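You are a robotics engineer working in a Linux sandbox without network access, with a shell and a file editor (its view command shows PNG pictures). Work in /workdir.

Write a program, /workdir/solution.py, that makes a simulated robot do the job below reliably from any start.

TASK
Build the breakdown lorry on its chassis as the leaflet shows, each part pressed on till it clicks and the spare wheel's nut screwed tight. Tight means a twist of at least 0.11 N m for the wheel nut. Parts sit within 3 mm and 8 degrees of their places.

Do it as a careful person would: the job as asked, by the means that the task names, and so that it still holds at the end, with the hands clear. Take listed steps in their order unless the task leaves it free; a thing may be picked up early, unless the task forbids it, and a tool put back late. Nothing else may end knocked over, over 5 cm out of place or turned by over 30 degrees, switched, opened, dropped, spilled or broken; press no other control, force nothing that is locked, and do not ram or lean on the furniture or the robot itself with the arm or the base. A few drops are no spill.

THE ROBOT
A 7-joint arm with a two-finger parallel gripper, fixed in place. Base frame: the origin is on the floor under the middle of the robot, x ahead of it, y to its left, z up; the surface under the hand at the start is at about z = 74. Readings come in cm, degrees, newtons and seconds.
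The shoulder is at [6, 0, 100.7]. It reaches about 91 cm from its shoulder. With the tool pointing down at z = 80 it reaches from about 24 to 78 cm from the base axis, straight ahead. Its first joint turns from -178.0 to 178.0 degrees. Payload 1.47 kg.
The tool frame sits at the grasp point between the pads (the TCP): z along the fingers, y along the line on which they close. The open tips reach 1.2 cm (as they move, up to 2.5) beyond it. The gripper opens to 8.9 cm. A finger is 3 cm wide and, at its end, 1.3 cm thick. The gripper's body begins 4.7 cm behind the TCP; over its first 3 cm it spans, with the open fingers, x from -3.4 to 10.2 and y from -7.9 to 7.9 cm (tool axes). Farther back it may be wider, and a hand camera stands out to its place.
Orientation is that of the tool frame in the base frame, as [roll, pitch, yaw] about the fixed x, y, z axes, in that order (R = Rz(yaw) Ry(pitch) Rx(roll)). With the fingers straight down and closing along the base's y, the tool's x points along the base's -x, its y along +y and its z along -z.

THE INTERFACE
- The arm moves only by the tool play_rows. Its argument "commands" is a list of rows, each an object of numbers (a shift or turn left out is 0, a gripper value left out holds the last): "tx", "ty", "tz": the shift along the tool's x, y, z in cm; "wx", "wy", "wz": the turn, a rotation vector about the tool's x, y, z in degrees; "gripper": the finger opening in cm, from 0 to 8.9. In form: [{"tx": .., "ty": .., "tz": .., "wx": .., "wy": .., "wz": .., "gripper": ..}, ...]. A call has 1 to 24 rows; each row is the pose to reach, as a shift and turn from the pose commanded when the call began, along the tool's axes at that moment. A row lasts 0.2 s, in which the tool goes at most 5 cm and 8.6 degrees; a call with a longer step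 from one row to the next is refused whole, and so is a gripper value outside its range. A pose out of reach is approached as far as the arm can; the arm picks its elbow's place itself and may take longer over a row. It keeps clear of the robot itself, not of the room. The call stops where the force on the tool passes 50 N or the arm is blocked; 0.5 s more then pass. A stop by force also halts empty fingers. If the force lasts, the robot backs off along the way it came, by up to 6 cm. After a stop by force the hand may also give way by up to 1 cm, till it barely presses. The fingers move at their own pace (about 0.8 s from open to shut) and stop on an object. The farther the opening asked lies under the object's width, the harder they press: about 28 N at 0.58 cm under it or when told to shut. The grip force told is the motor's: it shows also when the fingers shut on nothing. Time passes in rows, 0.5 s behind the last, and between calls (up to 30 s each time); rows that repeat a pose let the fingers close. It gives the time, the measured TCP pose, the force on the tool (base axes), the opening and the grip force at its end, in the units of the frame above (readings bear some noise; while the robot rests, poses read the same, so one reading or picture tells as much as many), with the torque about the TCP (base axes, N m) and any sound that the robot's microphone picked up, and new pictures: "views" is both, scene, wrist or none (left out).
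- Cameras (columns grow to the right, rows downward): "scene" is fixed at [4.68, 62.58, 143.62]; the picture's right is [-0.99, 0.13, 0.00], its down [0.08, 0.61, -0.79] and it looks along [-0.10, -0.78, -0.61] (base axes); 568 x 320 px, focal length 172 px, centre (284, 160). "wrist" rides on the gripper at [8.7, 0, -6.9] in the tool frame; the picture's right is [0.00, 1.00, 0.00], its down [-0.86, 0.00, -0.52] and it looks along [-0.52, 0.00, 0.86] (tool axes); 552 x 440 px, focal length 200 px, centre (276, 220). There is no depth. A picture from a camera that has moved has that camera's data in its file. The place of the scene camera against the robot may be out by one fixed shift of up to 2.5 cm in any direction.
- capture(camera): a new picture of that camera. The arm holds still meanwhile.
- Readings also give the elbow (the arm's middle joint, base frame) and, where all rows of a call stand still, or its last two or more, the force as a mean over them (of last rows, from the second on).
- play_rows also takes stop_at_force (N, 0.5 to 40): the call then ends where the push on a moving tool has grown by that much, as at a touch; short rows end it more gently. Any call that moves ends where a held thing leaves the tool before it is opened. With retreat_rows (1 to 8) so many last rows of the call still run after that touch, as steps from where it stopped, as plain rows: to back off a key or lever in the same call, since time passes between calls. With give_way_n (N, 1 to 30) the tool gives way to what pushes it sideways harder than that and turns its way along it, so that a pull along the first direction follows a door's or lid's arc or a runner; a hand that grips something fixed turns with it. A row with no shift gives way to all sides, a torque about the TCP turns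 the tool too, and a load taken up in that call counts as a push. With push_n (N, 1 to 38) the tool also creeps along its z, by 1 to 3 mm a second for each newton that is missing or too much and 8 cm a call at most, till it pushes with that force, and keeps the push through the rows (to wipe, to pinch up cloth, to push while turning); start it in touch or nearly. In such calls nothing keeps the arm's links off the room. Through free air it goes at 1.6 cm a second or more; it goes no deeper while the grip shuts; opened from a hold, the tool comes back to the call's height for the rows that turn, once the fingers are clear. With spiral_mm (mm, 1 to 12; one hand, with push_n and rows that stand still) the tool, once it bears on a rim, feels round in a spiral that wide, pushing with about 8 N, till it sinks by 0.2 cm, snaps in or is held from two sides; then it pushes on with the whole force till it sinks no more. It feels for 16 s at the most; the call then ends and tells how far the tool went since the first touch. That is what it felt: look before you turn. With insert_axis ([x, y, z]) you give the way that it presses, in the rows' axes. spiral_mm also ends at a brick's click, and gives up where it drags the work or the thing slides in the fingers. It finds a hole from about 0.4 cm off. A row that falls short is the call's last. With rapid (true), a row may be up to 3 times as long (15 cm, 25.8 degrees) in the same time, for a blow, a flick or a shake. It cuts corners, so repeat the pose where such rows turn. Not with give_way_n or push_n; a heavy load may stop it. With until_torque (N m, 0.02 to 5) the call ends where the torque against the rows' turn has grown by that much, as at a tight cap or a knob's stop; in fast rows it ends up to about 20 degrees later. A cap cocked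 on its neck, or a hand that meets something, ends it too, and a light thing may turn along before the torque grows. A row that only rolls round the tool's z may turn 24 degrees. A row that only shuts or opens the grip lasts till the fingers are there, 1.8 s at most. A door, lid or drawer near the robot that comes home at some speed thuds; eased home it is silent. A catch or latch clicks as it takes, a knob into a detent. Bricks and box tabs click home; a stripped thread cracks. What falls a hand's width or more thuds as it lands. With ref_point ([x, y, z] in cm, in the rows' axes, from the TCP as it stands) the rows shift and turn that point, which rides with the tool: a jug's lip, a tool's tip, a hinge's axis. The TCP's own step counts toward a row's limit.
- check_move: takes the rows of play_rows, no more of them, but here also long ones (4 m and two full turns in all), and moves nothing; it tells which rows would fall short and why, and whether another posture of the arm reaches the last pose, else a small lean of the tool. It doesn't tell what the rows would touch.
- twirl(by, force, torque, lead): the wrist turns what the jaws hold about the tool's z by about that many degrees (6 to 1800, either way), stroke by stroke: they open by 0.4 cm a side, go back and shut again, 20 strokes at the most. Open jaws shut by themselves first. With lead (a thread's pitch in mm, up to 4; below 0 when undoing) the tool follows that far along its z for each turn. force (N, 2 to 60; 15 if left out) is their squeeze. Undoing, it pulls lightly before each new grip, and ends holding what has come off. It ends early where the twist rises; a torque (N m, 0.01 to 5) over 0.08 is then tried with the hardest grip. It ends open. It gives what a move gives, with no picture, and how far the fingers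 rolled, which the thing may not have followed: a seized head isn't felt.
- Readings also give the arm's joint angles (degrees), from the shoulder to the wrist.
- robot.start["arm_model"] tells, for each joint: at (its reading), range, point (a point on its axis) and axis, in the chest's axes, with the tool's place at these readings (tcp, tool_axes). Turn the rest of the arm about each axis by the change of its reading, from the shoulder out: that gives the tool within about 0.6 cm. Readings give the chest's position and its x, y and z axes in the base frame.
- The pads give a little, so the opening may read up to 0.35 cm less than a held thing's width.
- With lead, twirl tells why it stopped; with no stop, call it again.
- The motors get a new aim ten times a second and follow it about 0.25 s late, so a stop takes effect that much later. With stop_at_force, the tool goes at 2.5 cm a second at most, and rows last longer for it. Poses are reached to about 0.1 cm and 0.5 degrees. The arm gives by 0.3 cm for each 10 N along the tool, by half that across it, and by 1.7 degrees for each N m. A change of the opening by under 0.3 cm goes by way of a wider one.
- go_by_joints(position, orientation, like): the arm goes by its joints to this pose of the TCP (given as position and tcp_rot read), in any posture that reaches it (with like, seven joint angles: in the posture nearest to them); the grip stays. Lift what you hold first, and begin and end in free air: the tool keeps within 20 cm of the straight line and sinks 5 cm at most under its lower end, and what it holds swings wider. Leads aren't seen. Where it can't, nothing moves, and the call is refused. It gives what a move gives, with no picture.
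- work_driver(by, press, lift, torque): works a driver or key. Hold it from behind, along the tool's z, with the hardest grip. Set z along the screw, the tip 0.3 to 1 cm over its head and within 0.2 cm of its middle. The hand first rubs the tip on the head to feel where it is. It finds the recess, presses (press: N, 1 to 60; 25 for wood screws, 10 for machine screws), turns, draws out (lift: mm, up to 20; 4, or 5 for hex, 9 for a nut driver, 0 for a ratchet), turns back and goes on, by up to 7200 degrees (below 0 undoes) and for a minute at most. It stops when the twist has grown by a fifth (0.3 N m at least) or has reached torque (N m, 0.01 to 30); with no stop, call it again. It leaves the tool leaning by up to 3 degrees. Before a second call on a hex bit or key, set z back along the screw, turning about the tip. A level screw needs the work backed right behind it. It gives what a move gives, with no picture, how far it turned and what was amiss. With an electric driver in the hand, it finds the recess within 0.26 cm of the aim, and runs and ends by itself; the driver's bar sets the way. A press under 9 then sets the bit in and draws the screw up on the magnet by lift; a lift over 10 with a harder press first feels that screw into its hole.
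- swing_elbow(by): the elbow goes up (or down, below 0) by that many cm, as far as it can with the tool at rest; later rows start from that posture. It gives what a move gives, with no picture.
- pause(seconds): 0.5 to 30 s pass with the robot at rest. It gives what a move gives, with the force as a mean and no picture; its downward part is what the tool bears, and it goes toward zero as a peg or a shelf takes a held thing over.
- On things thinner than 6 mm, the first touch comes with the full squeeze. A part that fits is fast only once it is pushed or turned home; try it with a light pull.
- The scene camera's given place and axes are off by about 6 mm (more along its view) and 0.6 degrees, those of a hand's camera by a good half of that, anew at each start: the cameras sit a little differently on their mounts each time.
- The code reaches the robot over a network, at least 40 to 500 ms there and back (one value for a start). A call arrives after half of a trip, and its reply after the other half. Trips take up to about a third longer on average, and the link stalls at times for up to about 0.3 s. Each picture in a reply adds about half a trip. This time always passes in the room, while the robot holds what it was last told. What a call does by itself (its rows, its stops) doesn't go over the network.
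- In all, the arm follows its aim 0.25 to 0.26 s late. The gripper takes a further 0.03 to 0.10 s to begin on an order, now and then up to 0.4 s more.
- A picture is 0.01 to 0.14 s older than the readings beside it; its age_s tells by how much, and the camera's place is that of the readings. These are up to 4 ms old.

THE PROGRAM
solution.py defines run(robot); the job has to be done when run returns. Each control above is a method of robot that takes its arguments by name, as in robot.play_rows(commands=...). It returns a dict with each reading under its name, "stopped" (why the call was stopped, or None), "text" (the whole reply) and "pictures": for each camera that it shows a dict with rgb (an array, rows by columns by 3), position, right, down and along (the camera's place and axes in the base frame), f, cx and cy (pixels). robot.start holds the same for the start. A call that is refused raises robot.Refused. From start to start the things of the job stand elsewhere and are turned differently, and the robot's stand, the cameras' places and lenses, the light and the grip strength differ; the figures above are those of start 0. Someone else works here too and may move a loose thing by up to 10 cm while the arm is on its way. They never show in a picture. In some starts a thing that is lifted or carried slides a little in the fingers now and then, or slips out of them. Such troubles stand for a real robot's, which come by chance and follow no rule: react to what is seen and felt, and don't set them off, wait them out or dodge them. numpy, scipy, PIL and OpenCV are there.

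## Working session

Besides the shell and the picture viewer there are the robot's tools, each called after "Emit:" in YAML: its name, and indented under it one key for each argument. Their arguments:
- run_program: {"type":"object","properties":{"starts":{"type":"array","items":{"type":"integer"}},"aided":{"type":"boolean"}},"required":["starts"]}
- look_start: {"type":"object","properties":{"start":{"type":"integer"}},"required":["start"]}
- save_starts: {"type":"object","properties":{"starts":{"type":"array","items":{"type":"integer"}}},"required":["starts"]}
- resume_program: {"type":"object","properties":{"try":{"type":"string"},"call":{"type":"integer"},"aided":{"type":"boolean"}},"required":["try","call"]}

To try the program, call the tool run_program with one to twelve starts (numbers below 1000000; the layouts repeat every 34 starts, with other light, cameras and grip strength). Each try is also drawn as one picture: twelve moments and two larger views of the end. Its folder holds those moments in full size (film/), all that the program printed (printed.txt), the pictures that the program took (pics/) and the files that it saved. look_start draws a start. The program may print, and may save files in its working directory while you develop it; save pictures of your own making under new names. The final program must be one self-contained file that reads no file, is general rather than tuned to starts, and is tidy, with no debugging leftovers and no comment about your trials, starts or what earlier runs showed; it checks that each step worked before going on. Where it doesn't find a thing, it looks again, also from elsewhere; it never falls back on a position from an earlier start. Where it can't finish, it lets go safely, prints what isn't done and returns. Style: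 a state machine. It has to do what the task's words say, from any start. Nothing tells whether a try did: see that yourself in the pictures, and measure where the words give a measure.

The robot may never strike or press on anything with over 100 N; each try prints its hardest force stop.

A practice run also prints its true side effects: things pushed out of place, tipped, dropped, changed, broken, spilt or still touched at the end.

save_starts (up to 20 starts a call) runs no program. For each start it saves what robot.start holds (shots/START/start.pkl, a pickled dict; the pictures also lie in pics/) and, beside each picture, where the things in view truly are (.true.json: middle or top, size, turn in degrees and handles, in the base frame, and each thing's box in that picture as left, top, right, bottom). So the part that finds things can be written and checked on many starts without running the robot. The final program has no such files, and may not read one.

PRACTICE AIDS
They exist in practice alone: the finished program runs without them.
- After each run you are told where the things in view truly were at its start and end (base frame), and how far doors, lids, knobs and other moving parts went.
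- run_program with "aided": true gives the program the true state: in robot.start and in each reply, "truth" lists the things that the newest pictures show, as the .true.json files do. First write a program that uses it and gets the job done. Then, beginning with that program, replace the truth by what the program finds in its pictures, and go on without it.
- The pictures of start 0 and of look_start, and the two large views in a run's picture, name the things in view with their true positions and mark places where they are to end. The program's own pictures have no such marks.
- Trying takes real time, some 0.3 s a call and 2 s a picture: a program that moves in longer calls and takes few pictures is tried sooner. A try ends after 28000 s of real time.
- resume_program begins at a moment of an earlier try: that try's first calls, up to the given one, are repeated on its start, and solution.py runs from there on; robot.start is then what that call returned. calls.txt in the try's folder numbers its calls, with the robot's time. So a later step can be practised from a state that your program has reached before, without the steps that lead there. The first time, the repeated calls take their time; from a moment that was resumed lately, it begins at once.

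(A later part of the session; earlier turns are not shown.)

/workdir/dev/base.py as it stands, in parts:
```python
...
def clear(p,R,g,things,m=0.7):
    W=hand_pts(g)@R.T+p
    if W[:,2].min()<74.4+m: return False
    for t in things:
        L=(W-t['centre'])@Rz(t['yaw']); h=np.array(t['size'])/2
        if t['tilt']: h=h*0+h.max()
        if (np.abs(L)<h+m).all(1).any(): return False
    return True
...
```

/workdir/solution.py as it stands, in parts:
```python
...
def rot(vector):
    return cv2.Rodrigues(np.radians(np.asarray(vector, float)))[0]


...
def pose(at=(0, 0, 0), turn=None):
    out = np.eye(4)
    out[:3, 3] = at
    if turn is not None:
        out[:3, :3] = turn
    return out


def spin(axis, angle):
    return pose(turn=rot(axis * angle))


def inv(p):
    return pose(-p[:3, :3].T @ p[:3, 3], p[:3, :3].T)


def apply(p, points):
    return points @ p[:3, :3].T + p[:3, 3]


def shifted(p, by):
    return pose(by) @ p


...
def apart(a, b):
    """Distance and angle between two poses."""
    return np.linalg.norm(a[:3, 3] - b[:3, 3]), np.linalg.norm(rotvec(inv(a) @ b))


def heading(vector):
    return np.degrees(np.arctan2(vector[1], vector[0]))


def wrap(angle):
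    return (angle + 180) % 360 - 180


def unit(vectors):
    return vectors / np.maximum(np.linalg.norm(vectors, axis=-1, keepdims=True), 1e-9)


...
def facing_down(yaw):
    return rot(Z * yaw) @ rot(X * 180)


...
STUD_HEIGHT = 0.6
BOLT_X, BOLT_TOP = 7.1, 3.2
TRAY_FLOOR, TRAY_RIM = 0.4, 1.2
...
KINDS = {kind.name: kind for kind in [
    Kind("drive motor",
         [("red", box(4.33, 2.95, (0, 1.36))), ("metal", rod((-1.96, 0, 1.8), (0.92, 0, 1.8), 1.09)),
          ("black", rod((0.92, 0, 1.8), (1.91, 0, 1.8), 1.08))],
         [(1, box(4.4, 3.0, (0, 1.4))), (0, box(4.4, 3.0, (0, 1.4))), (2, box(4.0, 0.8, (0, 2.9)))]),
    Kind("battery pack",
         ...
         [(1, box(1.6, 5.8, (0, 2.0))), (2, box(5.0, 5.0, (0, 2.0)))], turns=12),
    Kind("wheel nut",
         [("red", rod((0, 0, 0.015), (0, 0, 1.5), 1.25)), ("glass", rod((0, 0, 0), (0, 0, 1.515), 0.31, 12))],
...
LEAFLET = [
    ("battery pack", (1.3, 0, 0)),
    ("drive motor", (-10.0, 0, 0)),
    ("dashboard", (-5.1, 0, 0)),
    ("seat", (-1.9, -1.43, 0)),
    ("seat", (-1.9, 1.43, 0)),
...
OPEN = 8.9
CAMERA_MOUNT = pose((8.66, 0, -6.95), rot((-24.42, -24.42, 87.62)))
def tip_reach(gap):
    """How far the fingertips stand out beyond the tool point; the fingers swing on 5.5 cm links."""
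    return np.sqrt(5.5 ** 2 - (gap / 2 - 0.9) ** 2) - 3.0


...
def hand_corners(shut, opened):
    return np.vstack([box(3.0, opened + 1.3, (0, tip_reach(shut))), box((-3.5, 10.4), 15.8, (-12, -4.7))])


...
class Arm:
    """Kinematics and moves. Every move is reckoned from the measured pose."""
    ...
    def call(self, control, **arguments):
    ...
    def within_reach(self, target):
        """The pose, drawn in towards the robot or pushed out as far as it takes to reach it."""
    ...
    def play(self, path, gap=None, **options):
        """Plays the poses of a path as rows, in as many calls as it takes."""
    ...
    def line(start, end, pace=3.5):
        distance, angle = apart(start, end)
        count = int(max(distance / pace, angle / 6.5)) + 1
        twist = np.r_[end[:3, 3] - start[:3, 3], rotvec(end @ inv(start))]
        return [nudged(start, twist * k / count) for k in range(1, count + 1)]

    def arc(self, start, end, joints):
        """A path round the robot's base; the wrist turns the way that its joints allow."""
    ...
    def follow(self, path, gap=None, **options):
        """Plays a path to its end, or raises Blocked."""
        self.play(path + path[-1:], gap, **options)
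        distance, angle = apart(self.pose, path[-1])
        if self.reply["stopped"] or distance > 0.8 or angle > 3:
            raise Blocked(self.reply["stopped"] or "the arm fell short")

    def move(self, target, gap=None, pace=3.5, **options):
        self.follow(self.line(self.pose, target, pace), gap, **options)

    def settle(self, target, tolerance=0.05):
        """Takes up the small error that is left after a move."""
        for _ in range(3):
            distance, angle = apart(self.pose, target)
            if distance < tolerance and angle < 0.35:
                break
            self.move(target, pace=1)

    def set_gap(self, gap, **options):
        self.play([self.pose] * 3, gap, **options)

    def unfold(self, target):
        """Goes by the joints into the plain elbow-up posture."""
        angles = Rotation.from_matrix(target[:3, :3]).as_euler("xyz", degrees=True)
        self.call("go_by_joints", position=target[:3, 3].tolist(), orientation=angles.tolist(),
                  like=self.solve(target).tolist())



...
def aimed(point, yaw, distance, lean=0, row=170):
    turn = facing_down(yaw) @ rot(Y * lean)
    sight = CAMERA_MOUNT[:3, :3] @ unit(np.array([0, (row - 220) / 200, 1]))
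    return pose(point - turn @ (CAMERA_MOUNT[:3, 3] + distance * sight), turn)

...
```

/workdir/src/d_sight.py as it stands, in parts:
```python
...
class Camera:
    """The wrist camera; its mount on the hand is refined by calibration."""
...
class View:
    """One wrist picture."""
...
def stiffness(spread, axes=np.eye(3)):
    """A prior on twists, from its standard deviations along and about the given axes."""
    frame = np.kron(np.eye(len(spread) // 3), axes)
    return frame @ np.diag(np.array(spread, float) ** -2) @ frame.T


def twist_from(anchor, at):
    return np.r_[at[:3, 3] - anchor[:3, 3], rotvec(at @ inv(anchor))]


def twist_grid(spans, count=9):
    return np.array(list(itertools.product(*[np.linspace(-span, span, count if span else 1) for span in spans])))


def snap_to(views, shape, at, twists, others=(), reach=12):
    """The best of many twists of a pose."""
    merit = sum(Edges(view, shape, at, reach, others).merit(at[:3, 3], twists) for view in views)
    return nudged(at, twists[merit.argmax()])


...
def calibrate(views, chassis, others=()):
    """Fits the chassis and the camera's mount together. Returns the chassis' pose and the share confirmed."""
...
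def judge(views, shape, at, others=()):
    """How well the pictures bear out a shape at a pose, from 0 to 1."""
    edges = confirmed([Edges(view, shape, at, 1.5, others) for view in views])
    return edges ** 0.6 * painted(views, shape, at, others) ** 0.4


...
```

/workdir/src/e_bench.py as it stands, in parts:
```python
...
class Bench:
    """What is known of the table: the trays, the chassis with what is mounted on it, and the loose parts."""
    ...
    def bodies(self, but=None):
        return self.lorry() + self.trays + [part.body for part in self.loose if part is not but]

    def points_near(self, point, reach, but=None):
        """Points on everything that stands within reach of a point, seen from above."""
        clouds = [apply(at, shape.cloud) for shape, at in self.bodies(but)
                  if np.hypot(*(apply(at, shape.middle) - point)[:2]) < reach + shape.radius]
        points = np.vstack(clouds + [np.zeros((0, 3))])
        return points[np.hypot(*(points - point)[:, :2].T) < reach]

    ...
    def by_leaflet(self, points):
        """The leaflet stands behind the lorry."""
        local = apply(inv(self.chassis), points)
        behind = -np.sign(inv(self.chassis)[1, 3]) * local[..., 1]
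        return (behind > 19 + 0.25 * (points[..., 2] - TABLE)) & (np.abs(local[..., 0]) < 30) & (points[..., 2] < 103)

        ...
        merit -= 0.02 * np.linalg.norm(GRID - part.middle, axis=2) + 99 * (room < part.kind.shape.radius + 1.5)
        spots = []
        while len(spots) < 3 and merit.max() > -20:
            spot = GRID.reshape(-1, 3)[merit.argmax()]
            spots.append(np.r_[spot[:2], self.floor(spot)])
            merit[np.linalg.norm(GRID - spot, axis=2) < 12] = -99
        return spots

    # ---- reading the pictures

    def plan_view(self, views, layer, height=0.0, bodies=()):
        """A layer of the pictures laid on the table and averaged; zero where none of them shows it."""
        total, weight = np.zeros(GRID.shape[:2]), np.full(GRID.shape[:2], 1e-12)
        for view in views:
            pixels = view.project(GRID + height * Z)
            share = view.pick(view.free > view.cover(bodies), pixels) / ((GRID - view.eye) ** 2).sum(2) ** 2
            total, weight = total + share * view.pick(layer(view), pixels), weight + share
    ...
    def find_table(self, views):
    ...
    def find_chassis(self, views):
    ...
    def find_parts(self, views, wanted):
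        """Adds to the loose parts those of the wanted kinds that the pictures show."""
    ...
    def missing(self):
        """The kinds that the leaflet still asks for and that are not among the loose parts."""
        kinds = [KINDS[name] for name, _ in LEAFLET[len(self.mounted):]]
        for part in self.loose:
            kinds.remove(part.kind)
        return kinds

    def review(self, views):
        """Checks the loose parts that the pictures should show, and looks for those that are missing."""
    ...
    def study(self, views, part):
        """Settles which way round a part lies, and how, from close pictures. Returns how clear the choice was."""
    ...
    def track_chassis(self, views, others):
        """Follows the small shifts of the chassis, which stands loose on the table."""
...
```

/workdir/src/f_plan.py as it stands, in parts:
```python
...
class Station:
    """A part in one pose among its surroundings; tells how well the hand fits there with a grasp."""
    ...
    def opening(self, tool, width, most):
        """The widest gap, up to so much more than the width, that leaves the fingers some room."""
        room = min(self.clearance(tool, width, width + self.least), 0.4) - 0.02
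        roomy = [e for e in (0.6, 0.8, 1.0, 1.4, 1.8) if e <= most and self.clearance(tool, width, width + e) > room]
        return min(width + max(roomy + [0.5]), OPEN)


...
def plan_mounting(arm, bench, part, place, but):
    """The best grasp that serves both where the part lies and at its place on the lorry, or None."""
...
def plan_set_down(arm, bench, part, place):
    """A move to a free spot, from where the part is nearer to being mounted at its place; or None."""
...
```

```bash
cd /workdir; cat > src/g_job.py <<'E'


# --------------------------------------------------------- the state machine

NUT_TORQUE = 0.17
MOST_TRIES = 7


class Unfinished(Exception):
    """The job cannot be carried on."""


class Builder:
    """Each state is a method that returns the next state, or None at the end."""

    def __init__(self, robot):
        self.arm, self.bench, self.camera = Arm(robot), Bench(), Camera()
        self.part = self.plan = self.held = None
        self.views, self.tries = [], 0

    def run(self):
        state = self.begin
        while state:
            try:
                state = state()
            except Dropped:
                state = self.dropped
            except Blocked as trouble:
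                print(f"{state.__name__}: {trouble}")
                state = self.recover

    # ---- moving and looking

    @property
    def step(self):
        name, place = LEAFLET[len(self.bench.mounted)]
        return KINDS[name], pose(place)

    def hanging(self):
        """Points, in the tool frame, that bound the hand and what it holds."""
        corners = hand_corners(0, OPEN)
        return corners if self.held is None else np.vstack([corners, apply(self.held, self.part.kind.shape.vertices)])

    def safe_height(self, tool):
        """How high the tool point must be here to pass over everything."""
        corners = apply(tool, self.hanging())
        tops = self.bench.points_near(tool[:3, 3], 14, self.part if self.held is not None else None)[:, 2]
        return tops.max(initial=TABLE + TRAY_RIM) + 1.5 + tool[2, 3] - corners[:, 2].min()

    def travel(self, target, gap=None, **options):
        """Goes to a pose over everything on the table and in front of the leaflet."""
        arm, bench = self.arm, self.bench
        path = arm.arc(arm.pose, target, arm.joints)
        if bench.chassis is not None and any(bench.by_leaflet(apply(p, self.hanging())).any() for p in path[:-1]):
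            midway = bench.chassis[:3, 3] * (0.9, 0.9, 0) + 100 * Z
            arm.move(arm.within_reach(pose((*arm.pose[:2, 3], 100), arm.pose[:3, :3])))
            arm.follow(arm.arc(arm.pose, pose(midway, facing_down(heading(midway))), arm.joints))
            path = arm.arc(arm.pose, target, arm.joints)
        heights = [self.safe_height(p) for p in [arm.pose] + path]
        if any(p[2, 3] < height for p, height in zip([arm.pose] + path, heights)):
            up, over = (shifted(p, Z * max(max(heights) - p[2, 3], 0)) for p in (arm.pose, target))
            path = arm.line(arm.pose, up) + arm.arc(up, over, arm.joints) + arm.line(over, target, 2.5)
        arm.follow(path, gap, **options)

    def picture(self):
        arm = self.arm
        if "wrist" not in (arm.reply.get("pictures") or {}):
            arm.play([arm.pose], views="wrist")
        return View(self.camera, arm.reply["pictures"]["wrist"], arm.pose, arm.gap)

    def look(self, point, turn, distance, lean=0, row=-0.1):
        """A picture of a point, with the hand turned so much from facing away from the robot."""
        target = self.camera.aimed(point, heading(point - self.arm.shoulder) + turn, distance, lean, row)
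        while self.bench.chassis is not None and self.bench.by_leaflet(apply(target, self.hanging())).any():
            target = shifted(target, -1.5 * unit(target[:3, 3] * (1, 1, 0)))
        self.travel(self.arm.within_reach(target), OPEN, views="wrist")
        return self.picture()

    def overview(self, spots):
        """Pictures from straight above some (bearing, radius) spots."""
        points = [rot(Z * bearing) @ (radius, 0, TABLE) + self.arm.shoulder * (1, 1, 0) for bearing, radius in spots]
        if np.linalg.norm(points[-1] - self.arm.pose[:3, 3]) < np.linalg.norm(points[0] - self.arm.pose[:3, 3]):
            points.reverse()
        return [self.look(point, 0, 35, 25, -0.1) for point in points]

    def straighten(self):
        """Undoes the sideways drift of the elbow."""
        if abs(self.arm.joints[2]) > 30:
            self.travel(self.arm.within_reach(shifted(self.arm.pose, Z * max(98 - self.arm.pose[2, 3], 0))))
            self.arm.unfold(self.arm.pose)

    def count_try(self, what):
        self.tries += 1
        if self.tries > MOST_TRIES:
            raise Unfinished(what)

    # ---- getting to know the table

    def begin(self):
        start = self.arm.pose[:3, 3]
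        bearing = np.clip(heading(start - self.arm.shoulder), -70, 70)
        self.arm.unfold(pose(rot(Z * bearing) @ (42, 0, 104) + self.arm.shoulder * (1, 1, 0), facing_down(bearing)))
        return self.survey

    def survey(self):
        self.count_try("the chassis was not found")
        bench, shift = self.bench, 6 * (self.tries % 3 - 1)
        views = self.overview([(bearing + shift, 56 if k % 2 else 42) for k, bearing in enumerate(range(-72, 73, 18))])
        if not (bench.find_table(views) and bench.find_chassis(views)):
            return self.survey
        self.straighten()
        close = [self.look(apply(bench.chassis, X * x), turn, distance, lean, -0.25)
                 for x, turn, distance, lean in ((0, 0, 23, 20), (4, -80, 19, 0), (0, 0, 20, 0), (-4, 80, 19, 0))]
        rivals = []
        for turn in (0, 180):
            self.camera.mount = CAMERA_MOUNT
            rivals.append((*calibrate(close, bench.chassis @ spin(Z, turn)), self.camera.mount))
            if rivals[-1][1] > 0.54:
                break
        bench.chassis, share, self.camera.mount = max(rivals, key=lambda rival: rival[1])
        if share < 0.42:
            bench.chassis, self.camera.mount = None, CAMERA_MOUNT
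            return self.survey
        bench.find_table(views)
        bench.find_parts(views + close, bench.missing())
        self.tries = 0
        return self.choose

    def choose(self):
        """Picks the part for the leaflet's next step."""
        if len(self.bench.mounted) == len(LEAFLET):
            return self.finish
        kind = self.step[0]
        self.count_try(f"the {kind.name} could not be mounted")
        parts = [part for part in self.bench.loose if part.kind is kind]
        if not parts:
            return self.search
        self.part = parts[(self.tries - 1) // 3 % len(parts)]
        return self.locate

    def search(self):
        """Looks over the whole table again for what is missing."""
        self.straighten()
        middle = heading(self.bench.chassis[:3, 3] - self.arm.shoulder) + 7 * (self.tries % 3 - 1)
        spots = [(middle + turn, 60 if (k + self.tries) % 2 else 42) for k, turn in enumerate(range(-54, 55, 18))]
        self.bench.review(self.overview(spots))
        return self.choose

    def locate(self):
        """Looks at the part and its neighbours from two sides, and from more while its attitude is in doubt."""
        bench, kind, point = self.bench, self.part.kind, self.part.middle
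        self.straighten()
        side = 1 if self.arm.joints[6] < 0 else -1
        self.views = [self.look(point, side * turn, 27) for turn in (50, -40)]
        bench.review(self.views)
        if self.part not in bench.loose:
            return self.choose
        for turn, lean in ((-110, -12), (110, -12), (None, 0)):
            if bench.study(self.views, self.part) > 0.025 or turn is None:
                break
            self.views.append(self.look(self.part.middle, side * turn, 19, lean, 0))
        return self.prepare

    # ---- handling a part

    def prepare(self):
        """Plans a direct move to the lorry, else one by way of a free spot, else clears a neighbour away."""
        arm, bench, part, (kind, place) = self.arm, self.bench, self.part, self.step
        if part.kind is not kind:
            self.plan = plan_set_down(arm, bench, part, None)
        else:
            self.plan = plan_mounting(arm, bench, part, place, part) or plan_set_down(arm, bench, part, place)
        if self.plan:
            return self.approach
        neighbours = [other for other in bench.loose if other.kind is not kind and part.kind is kind
                      and np.linalg.norm(other.middle - part.middle) < 5 + other.kind.shape.radius + kind.shape.radius]
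        for other in sorted(neighbours, key=lambda other: np.linalg.norm(other.middle - part.middle)):
            if plan_set_down(arm, bench, other, None):
                self.part = other
                return self.locate
        return self.choose

    def approach(self):
        """Checks the part from just above it, then goes down round it."""
        arm, bench, part, grasp = self.arm, self.bench, self.part, self.plan.grasp
        shape, others = part.kind.shape, bench.bodies(but=part)
        gap = Station(arm, bench, part.at, part).opening(part.at @ grasp.tool, grasp.width, 1.8)
        above = pose(-Z * 5.5)
        self.travel(part.at @ grasp.tool @ above, gap, views="wrist")
        view = self.picture()
        spread = (0.5, 0.5, 0.003, 0.02, 0.02, 0.01 if part.kind.round else 2)
        at = snap_to([view], shape, part.at, twist_grid((0.3, 0.3, 0, 0, 0, 0), 5), others, 6)
        at = fit([view] + self.views, shape, at, stiffness(spread), others, (3, 2, 1.5, 1.5))[0]
        if judge([view], shape, at, others) < 0.35 or apart(at, part.at)[0] > 0.6:
            arm.move(shifted(arm.pose, 4 * Z))
            return self.choose
        part.at = at
        target = at @ grasp.tool
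        arm.follow(arm.line(arm.pose, target @ pose(-Z * 3.5), 1.5))
        arm.follow(arm.line(arm.pose, target, 0.4), stop_at_force=6)
        arm.settle(target)
        return self.grip

    def grip(self):
        arm, part, grasp = self.arm, self.part, self.plan.grasp
        opened = arm.gap
        arm.set_gap(0)
        if abs(arm.gap - grasp.width + 0.1) > 0.4:
            arm.set_gap(max(opened, arm.gap + 0.6))
            arm.move(arm.pose @ pose(-Z * 6))
            return self.choose
        self.held = inv(grasp.tool)
        arm.move(shifted(arm.pose, 3 * Z), pace=1)
        return self.carry

    def goal(self):
        return self.bench.chassis @ self.plan.goal if self.plan.final else self.plan.goal

    def carry(self):
        self.travel(shifted(self.goal() @ inv(self.held), Z * (BOLT_TOP + 1 if self.part.kind.round else 3)), views="wrist")
        return self.align

    def measure_held(self, view):
        """Finds how the part sits between the pads."""
        shape, tool = self.part.kind.shape, view.tool
        prior = stiffness((0.05, 0.01, 0.02, 0.03, 0.5, 0.03), tool[:3, :3])
        at, share = fit([view], shape, tool @ self.held, prior, (), (6, 4, 3, 2, 2, 1.5))
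        self.measured = inv(tool) @ at, share
        return share

    def align(self):
        arm, bench = self.arm, self.bench
        view = self.picture()
        self.measure_held(view)
        if not self.plan.final:
            return self.set_down
        bench.track_chassis([view], [(self.part.kind.shape, arm.pose @ self.held)])
        return self.screw if self.part.kind.name == "wheel nut" else self.press

    def let_go(self):
        """Opens the fingers as far as there is room and draws the hand back."""
        arm = self.arm
        station = Station(arm, self.bench, arm.pose @ self.held, self.part)
        self.held = None
        arm.set_gap(station.opening(arm.pose, self.plan.grasp.width, 1.4))
        arm.move(arm.pose @ pose(-Z * 5.5), pace=1.2, views="wrist")

    def set_down(self):
        arm, part = self.arm, self.part
        target = self.goal() @ inv(self.held)
        arm.move(shifted(target, 0.7 * Z), pace=1.2)
        arm.play(arm.line(arm.pose, shifted(target, -0.1 * Z), 0.1), stop_at_force=2)
        part.at = arm.pose @ self.held
        self.let_go()
        self.tries -= 1
        return self.choose

    def press(self):
        arm = self.arm
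        seat = self.goal() @ inv(self.held)
        lead = BOLT_TOP if self.part.kind.round else STUD_HEIGHT
        arm.move(shifted(seat, Z * (lead + 0.35)), pace=1.2)
        arm.settle(shifted(seat, Z * (lead + 0.35)), 0.03)
        arm.sounds.clear()
        for dz in list(np.arange(lead + .1, .6, -.3)) + list(np.arange(.5, -.7, -.15)):
            arm.play([shifted(seat, Z * dz)] * 2)
            note('  dz %.2f' % dz, arm.pose[:3, 3] - seat[:3, 3], arm.force, arm.sounds)
            if arm.force[2] > 14 or arm.sounds: break
        arm.play([shifted(arm.pose, Z * max(arm.force[2] - 2, 0) * .03)] * 2)
        self.let_go()
        return self.check

    def screw(self):
        arm = self.arm
        seat = self.goal() @ inv(self.held)
        arm.move(shifted(seat, Z * 1.6), pace=1.2)
        arm.settle(shifted(seat, Z * 1.6), 0.03)
        for dz in np.arange(1.4, 0, -.1):
            arm.play([shifted(seat, Z * dz)] * 2)
            note('  dz %.2f' % dz, arm.pose[:3, 3] - seat[:3, 3], arm.force, arm.sounds)
            if arm.force[2] > 4: break
        held, self.held = self.held, None
        for k in range(5):
            r = arm.call('twirl', by=360, force=15, torque=NUT_TORQUE, lead=2.0)
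            note(r['text'][:420].replace('\n', ' | '), arm.pose[:3, 3] - seat[:3, 3], arm.force, [t for t in r.get('truth',[]) if 'nut' in t['name']])
            arm.play([arm.pose], views='wrist'); note([t for t in arm.reply['truth'] if 'nut' in t['name']])
            if 'twist' in r['text']: break
        self.held = held
        self.let_go()
        return self.check

    def check(self):
        self.bench.loose.remove(self.part)
        self.bench.mounted.append((self.part.kind, self.plan.goal))
        self.tries = 0
        return self.choose

    # ---- troubles

    def dropped(self):
        """Forgets where the part was and looks for it along the way that the hand came."""
        self.held = None
        self.bench.loose.remove(self.part)
        return self.search

    def recover(self):
        self.count_try("the arm is blocked")
        self.arm.play(self.arm.line(self.arm.pose, shifted(self.arm.pose, 5 * Z)))
        if self.held is not None:
            return self.carry
        return self.survey if self.bench.table is None or self.bench.chassis is None else self.choose

    def finish(self):
        self.look(self.bench.chassis[:3, 3], 0, 32)
        return None


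def run(robot):
    builder = Builder(robot)
    try:
        builder.run()
    except Unfinished as reason:
        print(f"Not done: {reason}")
E
cat > dev/z_debug.py <<'E'


# ===================== dev only
import pickle as _pk, time as _tm, traceback as _tb
np.set_printoptions(precision=2, suppress=True, linewidth=200)
_LOG, _OUT, _B = [], [], []
_TN = {'lorry seat': 'seat', 'lorry cab': 'cab', 'front bumper': 'bumper', 'lorry bonnet': 'bonnet'}
_OX = {'dashboard': -.36, 'bumper': .15, 'bonnet': .07, 'crane jib': -1.3}
def note(*a): _OUT.append(' '.join(str(x) for x in a))
def _true(b, kind, near):
    T = [t for t in b.arm.reply.get('truth', []) if _TN.get(t['name'], t['name']) == kind.name]
    if not T: return None
    t = min(T, key=lambda t: np.linalg.norm(np.array(t['centre']) - apply(near, kind.shape.middle))); R = rot(Z * t['yaw'])
    at = pose(np.array([*t['centre'][:2], t['foot_top_z'][0]]) + R @ (X * _OX.get(kind.name, 0)), R)
    d = min(((wrap(heading(near[:, 0]) - heading((at @ w)[:, 0]))) for w in kind.twins), key=abs)
    return f"est-true {near[:3, 3] - at[:3, 3]} {0 if kind.round else d:.1f} tilt {t['tilt']}"
_call = Arm.call
def _logged(self, control, **a):
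    t0 = _tm.time()
    try: return _call(self, control, **a)
    finally:
        r = self.reply; _B[0].calls += 1; _B[0].wait += _tm.time() - t0
        if r.get('stopped') or r.get('heard') or 'left the tool' in r['text']: note('     !', _B[0].calls, control, r.get('stopped'), r.get('heard'), r['ft_force'], 'LEFT' * ('left the tool' in r['text']))
Arm.call = _logged
_pic = Builder.picture
def _picture(self):
    v = _pic(self); import copy
    _LOG.append(dict(state=self.state, call=self.calls, jpg=cv2.imencode('.png', v.rgb)[1], f=v.f, tool=v.tool, gap=v.gap, truth=self.arm.reply.get('truth'), mount=self.camera.mount, held=self.held,
                     part=self.part and (self.part.kind.name, self.part.at), chassis=self.bench.chassis, loose=[(p.kind.name, p.at, p.score) for p in self.bench.loose],
                     mounted=[(k.name, p) for k, p in self.bench.mounted], trays=[(r.high, a) for r, a in self.bench.trays]))
    return v
Builder.picture = _picture
def _wrap(name):
    f = getattr(Builder, name)
    def g(b):
        b.state = name; p = b.part; ch = b.bench.chassis; before = {id(q): q for q in b.bench.loose}
        try: nxt = f(b)
        except Exception as e:
            note(f'[{b.calls} {b.arm.reply["t"]:.0f}s] {name} RAISED {e!r}'); raise
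        x = ''
        if name == 'survey' and b.bench.chassis is not None: x = f"{b.bench.chassis[:3, 3]} {heading(b.bench.chassis[:, 0]):.1f} mount {twist_from(CAMERA_MOUNT, b.camera.mount)} missing {[k.name for k in b.bench.missing()]}"
        if name == 'choose' and b.part: x = f'==== {b.part.kind.name} try {b.tries}'
        if name in ('locate', 'search', 'dropped'):
            now = {id(q): q for q in b.bench.loose}
            x = ' '.join([f'-{q.kind.name}' for i, q in before.items() if i not in now] + [f'+{q.kind.name}{q.middle}up{q.at[2, 2]:.1f}s{q.score:.2f}' for i, q in now.items() if i not in before])
        if name == 'locate' and nxt == b.prepare: x += f" views {len(b.views)} scores {np.array([r.score for r in getattr(b.bench, 'rivals', [])])} up {p.at[2, 2]:.2f} {_true(b, p.kind, p.at)}"
        if name == 'prepare' and b.plan: g_ = b.plan.grasp; x = f"final {b.plan.final} w {g_.width:.1f} q {g_.quality:.2f} lean {lean(p.at @ g_.tool):.0f} tip {apply(g_.tool, Z * tip_reach(g_.width))}"
        if name == 'grip': x = f"gap {b.arm.gap} force {b.arm.reply['finger_force']}"
        if name == 'align' and b.held is not None: x = f"held {twist_from(inv(b.plan.grasp.tool), b.measured[0])} share {b.measured[1]:.2f} chassis {twist_from(ch, b.bench.chassis)[[0, 1, 5]]} {_true(b, p.kind, b.arm.pose @ b.held)}"
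        if name in ('press', 'screw'): x = f"{b.arm.sounds} {_true(b, p.kind, b.goal())}"
        if x or nxt is None or name not in ('carry', 'check', 'approach', 'begin') or name == 'approach' and nxt != b.grip: note(f'[{b.calls} {b.arm.reply["t"]:.0f}s] {name}>{nxt and nxt.__name__} {x}')
        return nxt
    g.__name__ = name; setattr(Builder, name, g)
for _n in 'begin survey choose search locate prepare approach grip carry align set_down press screw check dropped recover finish inspect'.split():
    if hasattr(Builder, _n): _wrap(_n)
_init = Builder.__init__
def _i(self, robot):
    self.calls = self.wait = 0; self.state = ''; _B[:] = [self]; _init(self, robot)
Builder.__init__ = _i
_run = run
def run(robot):
    t0 = _tm.time()
    try: _run(robot)
    except Exception: note(_tb.format_exc()); print(_tb.format_exc()[-400:])
    b = _B[0]
    open('trace.txt', 'w').write('\n'.join(_OUT) + '\n'); _pk.dump(_LOG, open('views.pkl', 'wb'))
    print(f'mounted {len(b.bench.mounted)} pics {len(_LOG)} real {_tm.time() - t0:.0f}s waiting {b.wait:.0f}s')
E
cat > dev/build.sh <<'E'
#!/bin/sh
cd /workdir
if [ "$1" = final ]; then cat src/[a-g]_*.py > solution.py; else cat src/[a-g]_*.py dev/z_debug.py > solution.py; fi
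python -c "import solution" && wc -l solution.py
E
chmod +x dev/build.sh; dev/build.sh
```

```text
1713 solution.py
```

Emit:
run_program:
  starts: [17]
  aided: true

```text
start 17: the program ran to its end; ended at 720 s after 295 calls; force stops 0; side effects: none; picture: runs/010_start17/film.png
truly, at the start (base frame, cm): spare wheel middle [45.0, -1.5, 75.0], turned -21.0 degrees; drive motor middle [36.2, 24.4, 75.4], turned -152.0 degrees; lorry bonnet middle [61.3, 40.5, 76.3], turned -90.0 degrees; front bumper middle [35.3, 38.1, 74.8], turned -168.0 degrees; dashboard middle [48.8, 41.5, 76.3], turned 2.0 degrees; lorry seat middle [39.6, 11.3, 76.0], turned 174.0 degrees; lorry seat middle [40.6, 16.0, 76.0], turned -61.0 degrees; lorry cab middle [58.6, 27.8, 78.1], turned -88.0 degrees; battery pack middle [43.8, 40.3, 75.7], turned 151.0 degrees; exhaust stack middle [43.0, -19.5, 78.3], turned -89.0 degrees; exhaust stack middle [43.0, -25.5, 78.3], turned -90.0 degrees; crane post middle [56.6, -44.1, 76.3], turned 164.0 degrees; crane jib middle [68.4, -42.2, 77.9], turned -101.0 degrees; light bar middle [61.0, -21.2, 75.3], turned 0.0 degrees; wheel nut middle [52.5, -37.3, 75.1], turned 10.0 degrees; lorry chassis middle [57.0, 3.0, 78.9], turned -90.0 degrees
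truly, at the end (base frame, cm): spare wheel middle [56.9, -4.1, 81.6], turned -21.0 degrees; lorry bonnet middle [57.0, 13.0, 82.5], turned -90.0 degrees; front bumper middle [57.0, 17.7, 81.4], turned -90.0 degrees; lorry cab middle [56.9, 6.3, 84.3], turned -90.0 degrees; battery pack middle [56.9, 1.7, 81.9], turned 90.0 degrees; exhaust stack middle [43.0, -19.5, 78.3], turned -89.0 degrees; exhaust stack middle [43.0, -25.5, 78.3], turned -90.0 degrees; crane post middle [56.6, -44.1, 76.3], turned 164.0 degrees; crane jib middle [68.4, -42.2, 77.9], turned -101.0 degrees; light bar middle [61.0, -21.2, 75.3], turned 0.0 degrees; wheel nut middle [56.9, -4.1, 83.5], turned 78.0 degrees; lorry chassis middle [56.9, 3.0, 78.9], turned -90.0 degrees; crane parts tray middle [52.0, -28.0, 74.6], turned -90.0 degrees; lorry leaflet middle [88.4, 7.6, 87.3], turned -93.0 degrees
locate: out of reach
locate: out of reach
locate: out of reach
locate: out of reach
Not done: the arm is blocked
mounted 10 pics 65 real 1010s waiting 919s
```

```bash
cd /workdir && cat runs/010_start17/trace.txt | cut -c1-260 | head -220
```

```text
[14 54s] survey>choose [56.99  3.   80.58] -90.1 mount [-0.49  0.01  0.18  0.24  0.25 -0.13] missing []
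[14 54s] choose>locate ==== battery pack try 1
[17 97s] locate>prepare  views 3 scores [0.72 0.65 0.58 0.57 0.49 0.46 0.41 0.4  0.4  0.4  0.38 0.35] up 1.00 est-true [ 0.01 -0.03 -0.  ] -0.4 tilt 0
[17 97s] prepare>approach final True w 2.6 q 1.83 lean 0 tip [0.   0.   1.25]
[24 113s] grip>carry gap 2.57 force 27.7
[25 118s] align>press held [0.01 0.01 0.01 0.   0.36 0.  ] share 0.81 chassis [0.03 0.   0.01] est-true [ 0.01 -0.05  0.07] -0.1 tilt 0
  dz 0.70 [-0.    0.01  0.74] [-0.5  0.5 -1. ] []
  dz 0.50 [0.01 0.02 0.48] [ 0.  -0.3 -1. ] []
  dz 0.35 [-0.02 -0.    0.35] [-0.1 -0.1 -0.5] []
  dz 0.20 [0.01 0.02 0.2 ] [-0.2  0.  -0.5] []
  dz 0.05 [-0.01  0.01  0.13] [0.  0.5 2.4] []
     ! 35 play_rows None snap [-1.3, 0.2, 4.2] 
  dz -0.10 [ 0.01 -0.01  0.05] [-1.3  0.2  4.2] ['snap']
[38 133s] press>check ['snap'] est-true [ 0.01  0.   -0.02] -0.1 tilt 0
[38 133s] choose>locate ==== drive motor try 1
[40 140s] locate>prepare  views 2 scores [0.74 0.65 0.53 0.51 0.5  0.49 0.49 0.49 0.48 0.45] up 1.00 est-true [ 0.   -0.01  0.  ] -0.5 tilt 0
[40 140s] prepare>approach final True w 3.0 q 1.25 lean 0 tip [0.4  0.   0.45]
[48 155s] grip>carry gap 2.99 force 28.2
[49 158s] align>press held [-0.02  0.01 -0.    0.    0.95 -0.  ] share 0.79 chassis [-0.02 -0.01 -0.03] est-true [ 0.    0.01 -0.02] -0.2 tilt 1
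  dz 0.70 [-0.    0.03  0.69] [ 0.5  0.2 -0.9] []
  dz 0.50 [-0.    0.08  0.47] [-0.6  0.5 -1.3] []
  dz 0.35 [ 0.04 -0.07  0.38] [-0.2  1.2 -0.1] []
  dz 0.20 [-0.02 -0.01  0.23] [ 0.1 -0.1 -0.7] []
  dz 0.05 [-0.01  0.01  0.1 ] [-0.9 -0.2  1.8] []
     ! 59 play_rows None snap [-1.0, 0.3, 3.1] 
  dz -0.10 [-0.02  0.01 -0.02] [-1.   0.3  3.1] ['snap']
[62 174s] press>check ['snap'] est-true [ 0.01 -0.01 -0.02] -0.1 tilt 0
[62 174s] choose>locate ==== dashboard try 1
[64 180s] locate>prepare  views 2 scores [0.66 0.52 0.48 0.46] up 1.00 est-true [-0.02  0.02 -0.  ] -0.5 tilt 0
[64 180s] prepare>approach final True w 1.4 q 1.54 lean 0 tip [0.   1.1  1.25]
[72 197s] grip>carry gap 1.4 force 27.4
[73 201s] align>press held [0.01 0.   0.02 0.   0.16 0.  ] share 0.60 chassis [-0.01  0.01  0.01] est-true [0.03 0.02 0.05] -0.2 tilt 0
  dz 0.70 [0.11 0.06 0.64] [ 0.5  0.2 -0.7] []
  dz 0.50 [-0.04  0.04  0.55] [ 0.   0.6 -0.5] []
  dz 0.35 [0.01 0.03 0.37] [0.5 0.3 0.2] []
  dz 0.20 [-0.04 -0.02  0.25] [ 0.5 -0.4  0.2] []
     ! 82 play_rows None snap [0.0, 0.3, 1.5] 
  dz 0.05 [-0.02  0.    0.05] [0.  0.3 1.5] ['snap']
[85 215s] press>check ['snap'] est-true [-0.   -0.06 -0.02] -0.1 tilt 0
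[85 215s] choose>locate ==== seat try 1
[87 221s] locate>prepare  views 2 scores [0.87 0.66 0.63 0.61] up 1.00 est-true [-0.05 -0.01 -0.  ] -0.2 tilt 0
[87 221s] prepare>approach final True w 1.0 q 1.23 lean 0 tip [ 0.6  -0.    3.05]
[96 240s] grip>carry gap 0.99 force 28.0
[97 245s] align>press held [ 0.05 -0.    0.01 -0.   -0.48 -0.  ] share 0.70 chassis [-0.01 -0.01  0.19] est-true [-0.1  -0.03  0.08] -0.1 tilt 1
  dz 0.70 [0.04 0.05 0.69] [ 0.2 -0.5  0.1] []
  dz 0.50 [-0.03 -0.06  0.58] [-0.6  0.4 -0.5] []
  dz 0.35 [-0.1   0.01  0.36] [-0.4 -0.8 -0.2] []
     ! 105 play_rows None snap [-4.2, 0.3, -0.4] 
  dz 0.20 [-0.1   0.02  0.06] [-4.2  0.3 -0.4] ['snap']
[108 258s] press>check ['snap'] est-true [ 0.04 -0.01 -0.02] 0.1 tilt 0
[108 258s] choose>locate ==== seat try 1
[110 264s] locate>prepare  views 2 scores [0.82 0.59 0.58 0.56] up 1.00 est-true [-0.02 -0.01  0.  ] 0.3 tilt 0
[110 264s] prepare>approach final True w 1.0 q 1.27 lean 0 tip [0.6  0.4  3.05]
[118 279s] grip>carry gap 1.02 force 27.8
[119 282s] align>press held [ 0.04  0.01  0.01  0.   -0.03  0.  ] share 0.65 chassis [-0.01  0.01 -0.01] est-true [-0.05  0.02  0.02] 0.2 tilt 0
  dz 0.70 [-0.   -0.08  0.77] [ 0.8 -0.7  0.4] []
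  dz 0.50 [-0.02 -0.    0.56] [0.1 0.2 0.1] []
  dz 0.35 [-0.    0.03  0.24] [-1.9 -0.3  0.6] []
  dz 0.20 [-0.02  0.01  0.22] [-0.8  0.1 -0.3] []
  dz 0.05 [0.06 0.04 0.11] [-3.1 -0.2  2.4] []
     ! 129 play_rows None snap [-2.6, -0.6, 3.3] 
  dz -0.10 [-0.03  0.01  0.04] [-2.6 -0.6  3.3] ['snap']
[132 298s] press>check ['snap'] est-true [-0.01  0.   -0.02] 0.1 tilt 0
[132 298s] choose>locate ==== cab try 1
[134 304s] locate>prepare  views 2 scores [0.81 0.75 0.56 0.52 0.52 0.51] up 1.00 est-true [ 0.02 -0.01 -0.  ] -0.5 tilt 0
[134 304s] prepare>approach final True w 6.0 q 1.99 lean 0 tip [ 0.   -0.    5.45]
[142 319s] grip>carry gap 6.0 force 27.9
[143 322s] align>press held [ 0.01  0.   -0.01  0.    0.38  0.01] share 0.71 chassis [ 0.03 -0.   -0.01] est-true [ 0.06 -0.06 -0.05] -0.1 tilt 0
  dz 0.70 [ 0.01 -0.03  0.69] [-0.3 -0.4 -0.9] []
  dz 0.50 [ 0.01 -0.03  0.54] [-0.5  0.1 -0.6] []
  dz 0.35 [ 0.02 -0.02  0.33] [-0.4  0.6  0. ] []
  dz 0.20 [ 0.06 -0.    0.18] [-0.6 -1.2 -0.9] []
  dz 0.05 [-0.04  0.05  0.16] [ 1.5 -1.6 -1.7] []
     ! 153 play_rows None snap [-2.8, -0.3, 2.6] 
  dz -0.10 [ 0.02 -0.01 -0.03] [-2.8 -0.3  2.6] ['snap']
[156 337s] press>check ['snap'] est-true [-0.    0.   -0.02] 0.1 tilt 0
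[156 337s] choose>locate ==== bumper try 1
[162 359s] locate>prepare  views 4 scores [0.78 0.78 0.76 0.76 0.69 0.69 0.66 0.64 0.64 0.53] up 1.00 est-true [ 0.  0. -0.] -0.1 tilt 0
[162 359s] prepare>approach final True w 1.6 q 0.45 lean 0 tip [ 0.   -0.    0.85]
[167 371s] grip>carry gap 1.62 force 27.6
[168 376s] align>press held [ 0.02  0.02 -0.01  0.    0.08  0.01] share 0.72 chassis [ 0.   -0.    0.06] est-true [-0.03  0.05 -0.06] -0.4 tilt 0
  dz 0.70 [-0.01  0.02  0.75] [ 0.1  0.  -0.6] []
  dz 0.50 [-0.03 -0.05  0.44] [ 0.5 -0.5  1.3] []
  dz 0.35 [0.03 0.02 0.43] [-0.5  0.3  0.5] []
  dz 0.20 [-0.06 -0.01  0.21] [ 0.   1.3 -0.1] []
  dz 0.05 [0.01 0.   0.09] [-2.9  1.6  0.9] []
     ! 178 play_rows None snap [-4.1, 1.0, 4.8] 
  dz -0.10 [-0.06  0.01  0.  ] [-4.1  1.   4.8] ['snap']
[181 391s] press>check ['snap'] est-true [ 0.07 -0.05 -0.02] 0.1 tilt 0
[181 391s] choose>locate ==== bonnet try 1
[187 412s] locate>prepare  views 4 scores [0.36 0.36 0.34 0.34] up 1.00 est-true [5.96 0.04 0.  ] 8.8 tilt 0
[187 412s] prepare>approach final True w 5.8 q 1.97 lean 0 tip [0.   0.   1.85]
[190 422s] approach>choose 
[190 422s] choose>locate ==== bonnet try 2
[192 427s] locate>choose -bonnet +bonnet[55.44 40.61 76.28]up1.0s0.80
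[192 427s] choose>locate ==== bonnet try 3
[198 448s] locate>prepare  views 4 scores [0.77 0.77 0.74 0.73] up 1.00 est-true [0.01 0.1  0.  ] 0.1 tilt 0
[198 448s] prepare>approach final True w 5.8 q 1.97 lean 0 tip [0.   0.   1.85]
[207 465s] grip>carry gap 5.83 force 27.9
[208 470s] align>press held [ 0.03  0.02 -0.    0.   -0.11  0.01] share 0.79 chassis [0.02 0.05 0.03] est-true [-0.01  0.09  0.05] 0.1 tilt 1
  dz 0.70 [0.07 0.   0.68] [-0.6 -0.8 -1. ] []
  dz 0.50 [-0.08 -0.04  0.47] [0.2 0.1 0.2] []
  dz 0.35 [ 0.03 -0.01  0.41] [-0.2 -0.5  0.5] []
  dz 0.20 [0.01 0.02 0.38] [-0.6 -1.1  4.4] []
     ! 217 play_rows None snap [-3.1, -1.4, 6.8] 
  dz 0.05 [-0.03 -0.03  0.03] [-3.1 -1.4  6.8] ['snap']
[220 484s] press>check ['snap'] est-true [-0.01  0.12 -0.02] 0.2 tilt 0
[220 484s] choose>locate ==== spare wheel try 1
[222 491s] locate>prepare  views 2 scores [0.69] up 1.00 est-true [ 0.01  0.04 -0.  ] 0.0 tilt 0
[222 491s] prepare>approach final True w 5.8 q 1.25 lean 0 tip [0.   0.   0.65]
[228 503s] grip>carry gap 5.75 force 27.6
[229 506s] align>press held [ 0.02  0.01 -0.01  0.    1.01  0.  ] share 0.40 chassis [-0.12 -0.05  0.19] est-true [ 0.05 -0.09  0.01] 0.0 tilt 0
  dz 3.30 [0.03 0.07 3.29] [0.9 0.  0.8] []
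  dz 3.00 [ 0.06 -0.05  2.99] [ 0.3 -0.2 -0.8] []
  dz 2.70 [-0.02 -0.01  2.7 ] [ 1.9 -0.8  0.1] []
  dz 2.40 [0.02 0.   2.37] [ 0.7 -0.3 -0.6] []
  dz 2.10 [-0.    0.01  2.25] [ 1.3 -1.2  0.5] []
  dz 1.80 [ 0.02 -0.02  1.66] [ 0.8 -0.6  0.2] []
  dz 1.50 [0.02 0.   1.64] [ 1.6 -1.1  0.9] []
  dz 1.20 [ 0.01 -0.01  1.19] [ 3.2 -1.6  0.6] []
  dz 0.90 [ 0.05 -0.02  0.89] [ 1.9 -1.2  0.8] []
  dz 0.60 [0.06 0.02 0.63] [ 1.9 -1.3  1.6] []
  dz 0.50 [ 0.01 -0.02  0.49] [ 4.3 -1.9  1.6] []
  dz 0.35 [0.03 0.   0.37] [ 3.5 -1.8  1.8] []
  dz 0.20 [ 0.04 -0.01  0.22] [ 3.8 -1.7  2.4] []
  dz 0.05 [ 0.01 -0.01  0.11] [ 5.9 -3.1  2. ] []
  dz -0.10 [ 0.02 -0.03  0.01] [ 4.2 -2.4  5.8] []
  dz -0.25 [ 0.02 -0.03  0.01] [ 1.  -2.4  9.8] []
  dz -0.40 [ 0.03 -0.03  0.01] [-3.2 -2.7 17.2] []
[253 533s] press>check [] est-true [-0.06 -0.   -0.02] 0.0 tilt 0
[253 533s] choose>locate ==== wheel nut try 1
[255 540s] locate>prepare  views 2 scores [0.64 0.51 0.49] up 1.00 est-true [ 0.    0.01 -0.  ] 0.0 tilt 0
[255 540s] prepare>approach final True w 2.6 q 0.87 lean 0 tip [0.   0.   0.55]
[263 556s] grip>carry gap 2.58 force 28.3
[264 560s] align>screw held [-0.1   0.   -0.02 -0.    0.45  0.  ] share 0.44 chassis [ 0.01 -0.01 -0.01] est-true [ 0.01  0.03 -0.04] 0.0 tilt 2
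  dz 1.40 [-0.05 -0.07  1.43] [0.2 0.4 0.1] []
  dz 1.30 [-0.   -0.01  1.33] [-0.4  0.2  0.5] []
  dz 1.20 [ 0.03 -0.02  1.23] [ 0.4 -0.4 -0.2] []
  dz 1.10 [ 0.02 -0.01  1.01] [ 0.6 -0.1 -0.4] []
  dz 1.00 [-0.08  0.04  1.01] [1.3 1.3 0.3] []
  dz 0.90 [ 0.06 -0.03  0.89] [ 1.1  0.2 -0.8] []
  dz 0.80 [0.02 0.05 0.78] [ 1.1  0.2 -0.1] []
  dz 0.70 [0.01 0.04 0.7 ] [ 2.1  0.8 -1.1] []
  dz 0.60 [0.01 0.02 0.55] [ 1.3  0.  -0.8] []
  dz 0.50 [0.01 0.01 0.55] [ 1.6  2.5 -1.4] []
  dz 0.40 [0.01 0.01 0.55] [1.4 2.3 1.1] []
  dz 0.30 [-0.    0.02  0.54] [-0.8  2.5  8.2] []
t: 604.8 | position: [56.93, -4.07, 86.06] | tcp_rot: [179.0, -0.2, 0.9] | ft_force: [-0.3, -0.3, 0.8] | mean force: [-0.06, 0.13, -0.16] | ft_torque: [0.0, -0.01, 0.02] | finger_gap: 3.89 | finger_force: 0.1 | joint angles: [-10.2, 15.0, 6.4, 116.7, -3.6, 48.
[{'name': 'wheel nut', 'centre': [56.9, -4.1, 83.9], 'size': [2.6, 2.6, 1.5], 'yaw': 84.0, 'tilt': 0, 'foot_top_z': [83.1, 84.6]}]
t: 633.6 | position: [56.91, -4.03, 85.98] | tcp_rot: [178.6, 0.1, 0.2] | ft_force: [0.0, 0.8, -0.2] | mean force: [-0.23, 0.15, -0.1] | ft_torque: [0.0, 0.01, -0.01] | finger_gap: 3.89 | finger_force: 0.1 | joint angles: [-6.8, 15.1, 2.9, 116.5, -2.9, 48.4, -
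[{'name': 'wheel nut', 'centre': [56.9, -4.1, 83.8], 'size': [2.6, 2.6, 1.5], 'yaw': 81.0, 'tilt': 0, 'foot_top_z': [83.0, 84.5]}]
t: 654.4 | position: [56.89, -4.06, 85.85] | tcp_rot: [-178.5, -0.4, -179.6] | ft_force: [0.0, -0.7, 0.2] | mean force: [0.03, -0.12, 0.12] | ft_torque: [-0.02, 0.03, -0.02] | finger_gap: 3.89 | finger_force: 0.0 | joint angles: [36.8, 20.8, -43.7, 115.9, 16.5
[{'name': 'wheel nut', 'centre': [56.9, -4.1, 83.7], 'size': [2.6, 2.6, 1.5], 'yaw': 79.0, 'tilt': 0, 'foot_top_z': [82.9, 84.4]}]
t: 683.0 | position: [56.95, -4.15, 85.82] | tcp_rot: [-179.2, -0.6, -179.9] | ft_force: [0.1, 0.1, 0.6] | mean force: [-0.46, 0.18, 0.01] | ft_torque: [-0.04, 0.0, 0.0] | finger_gap: 3.89 | finger_force: 0.0 | joint angles: [36.7, 21.3, -44.1, 115.3, 17.9, 50
[{'name': 'wheel nut', 'centre': [56.9, -4.1, 83.6], 'size': [2.6, 2.6, 1.5], 'yaw': 78.0, 'tilt': 0, 'foot_top_z': [82.8, 84.3]}]
t: 711.7 | position: [56.9, -4.06, 85.71] | tcp_rot: [-179.7, -0.8, -179.8] | ft_force: [-0.1, -0.1, -0.1] | mean force: [0.06, -0.01, 0.06] | ft_torque: [0.0, 0.03, 0.0] | finger_gap: 3.85 | finger_force: 0.0 | joint angles: [36.0, 21.3, -43.4, 115.3, 18.2, 5
[{'name': 'wheel nut', 'centre': [56.9, -4.1, 83.5], 'size': [2.6, 2.6, 1.5], 'yaw': 78.0, 'tilt': 0, 'foot_top_z': [82.7, 84.2]}]
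[292 716s] screw>check [] est-true [ 0.05 -0.01 -0.12] 0.0 tilt 0
[292 716s] choose>locate ==== light bar try 1
[292 716s] locate RAISED Blocked('out of reach')
[293 717s] recover>choose 
[293 717s] choose>locate ==== light bar try 3
[293 717s] locate RAISED Blocked('out of reach')
[294 719s] recover>choose 
[294 719s] choose>locate ==== light bar try 5
[294 719s] locate RAISED Blocked('out of reach')
[295 720s] recover>choose 
[295 720s] choose>locate ==== light bar try 7
[295 720s] locate RAISED Blocked('out of reach')
[295 720s] recover RAISED Unfinished('the arm is blocked')
```

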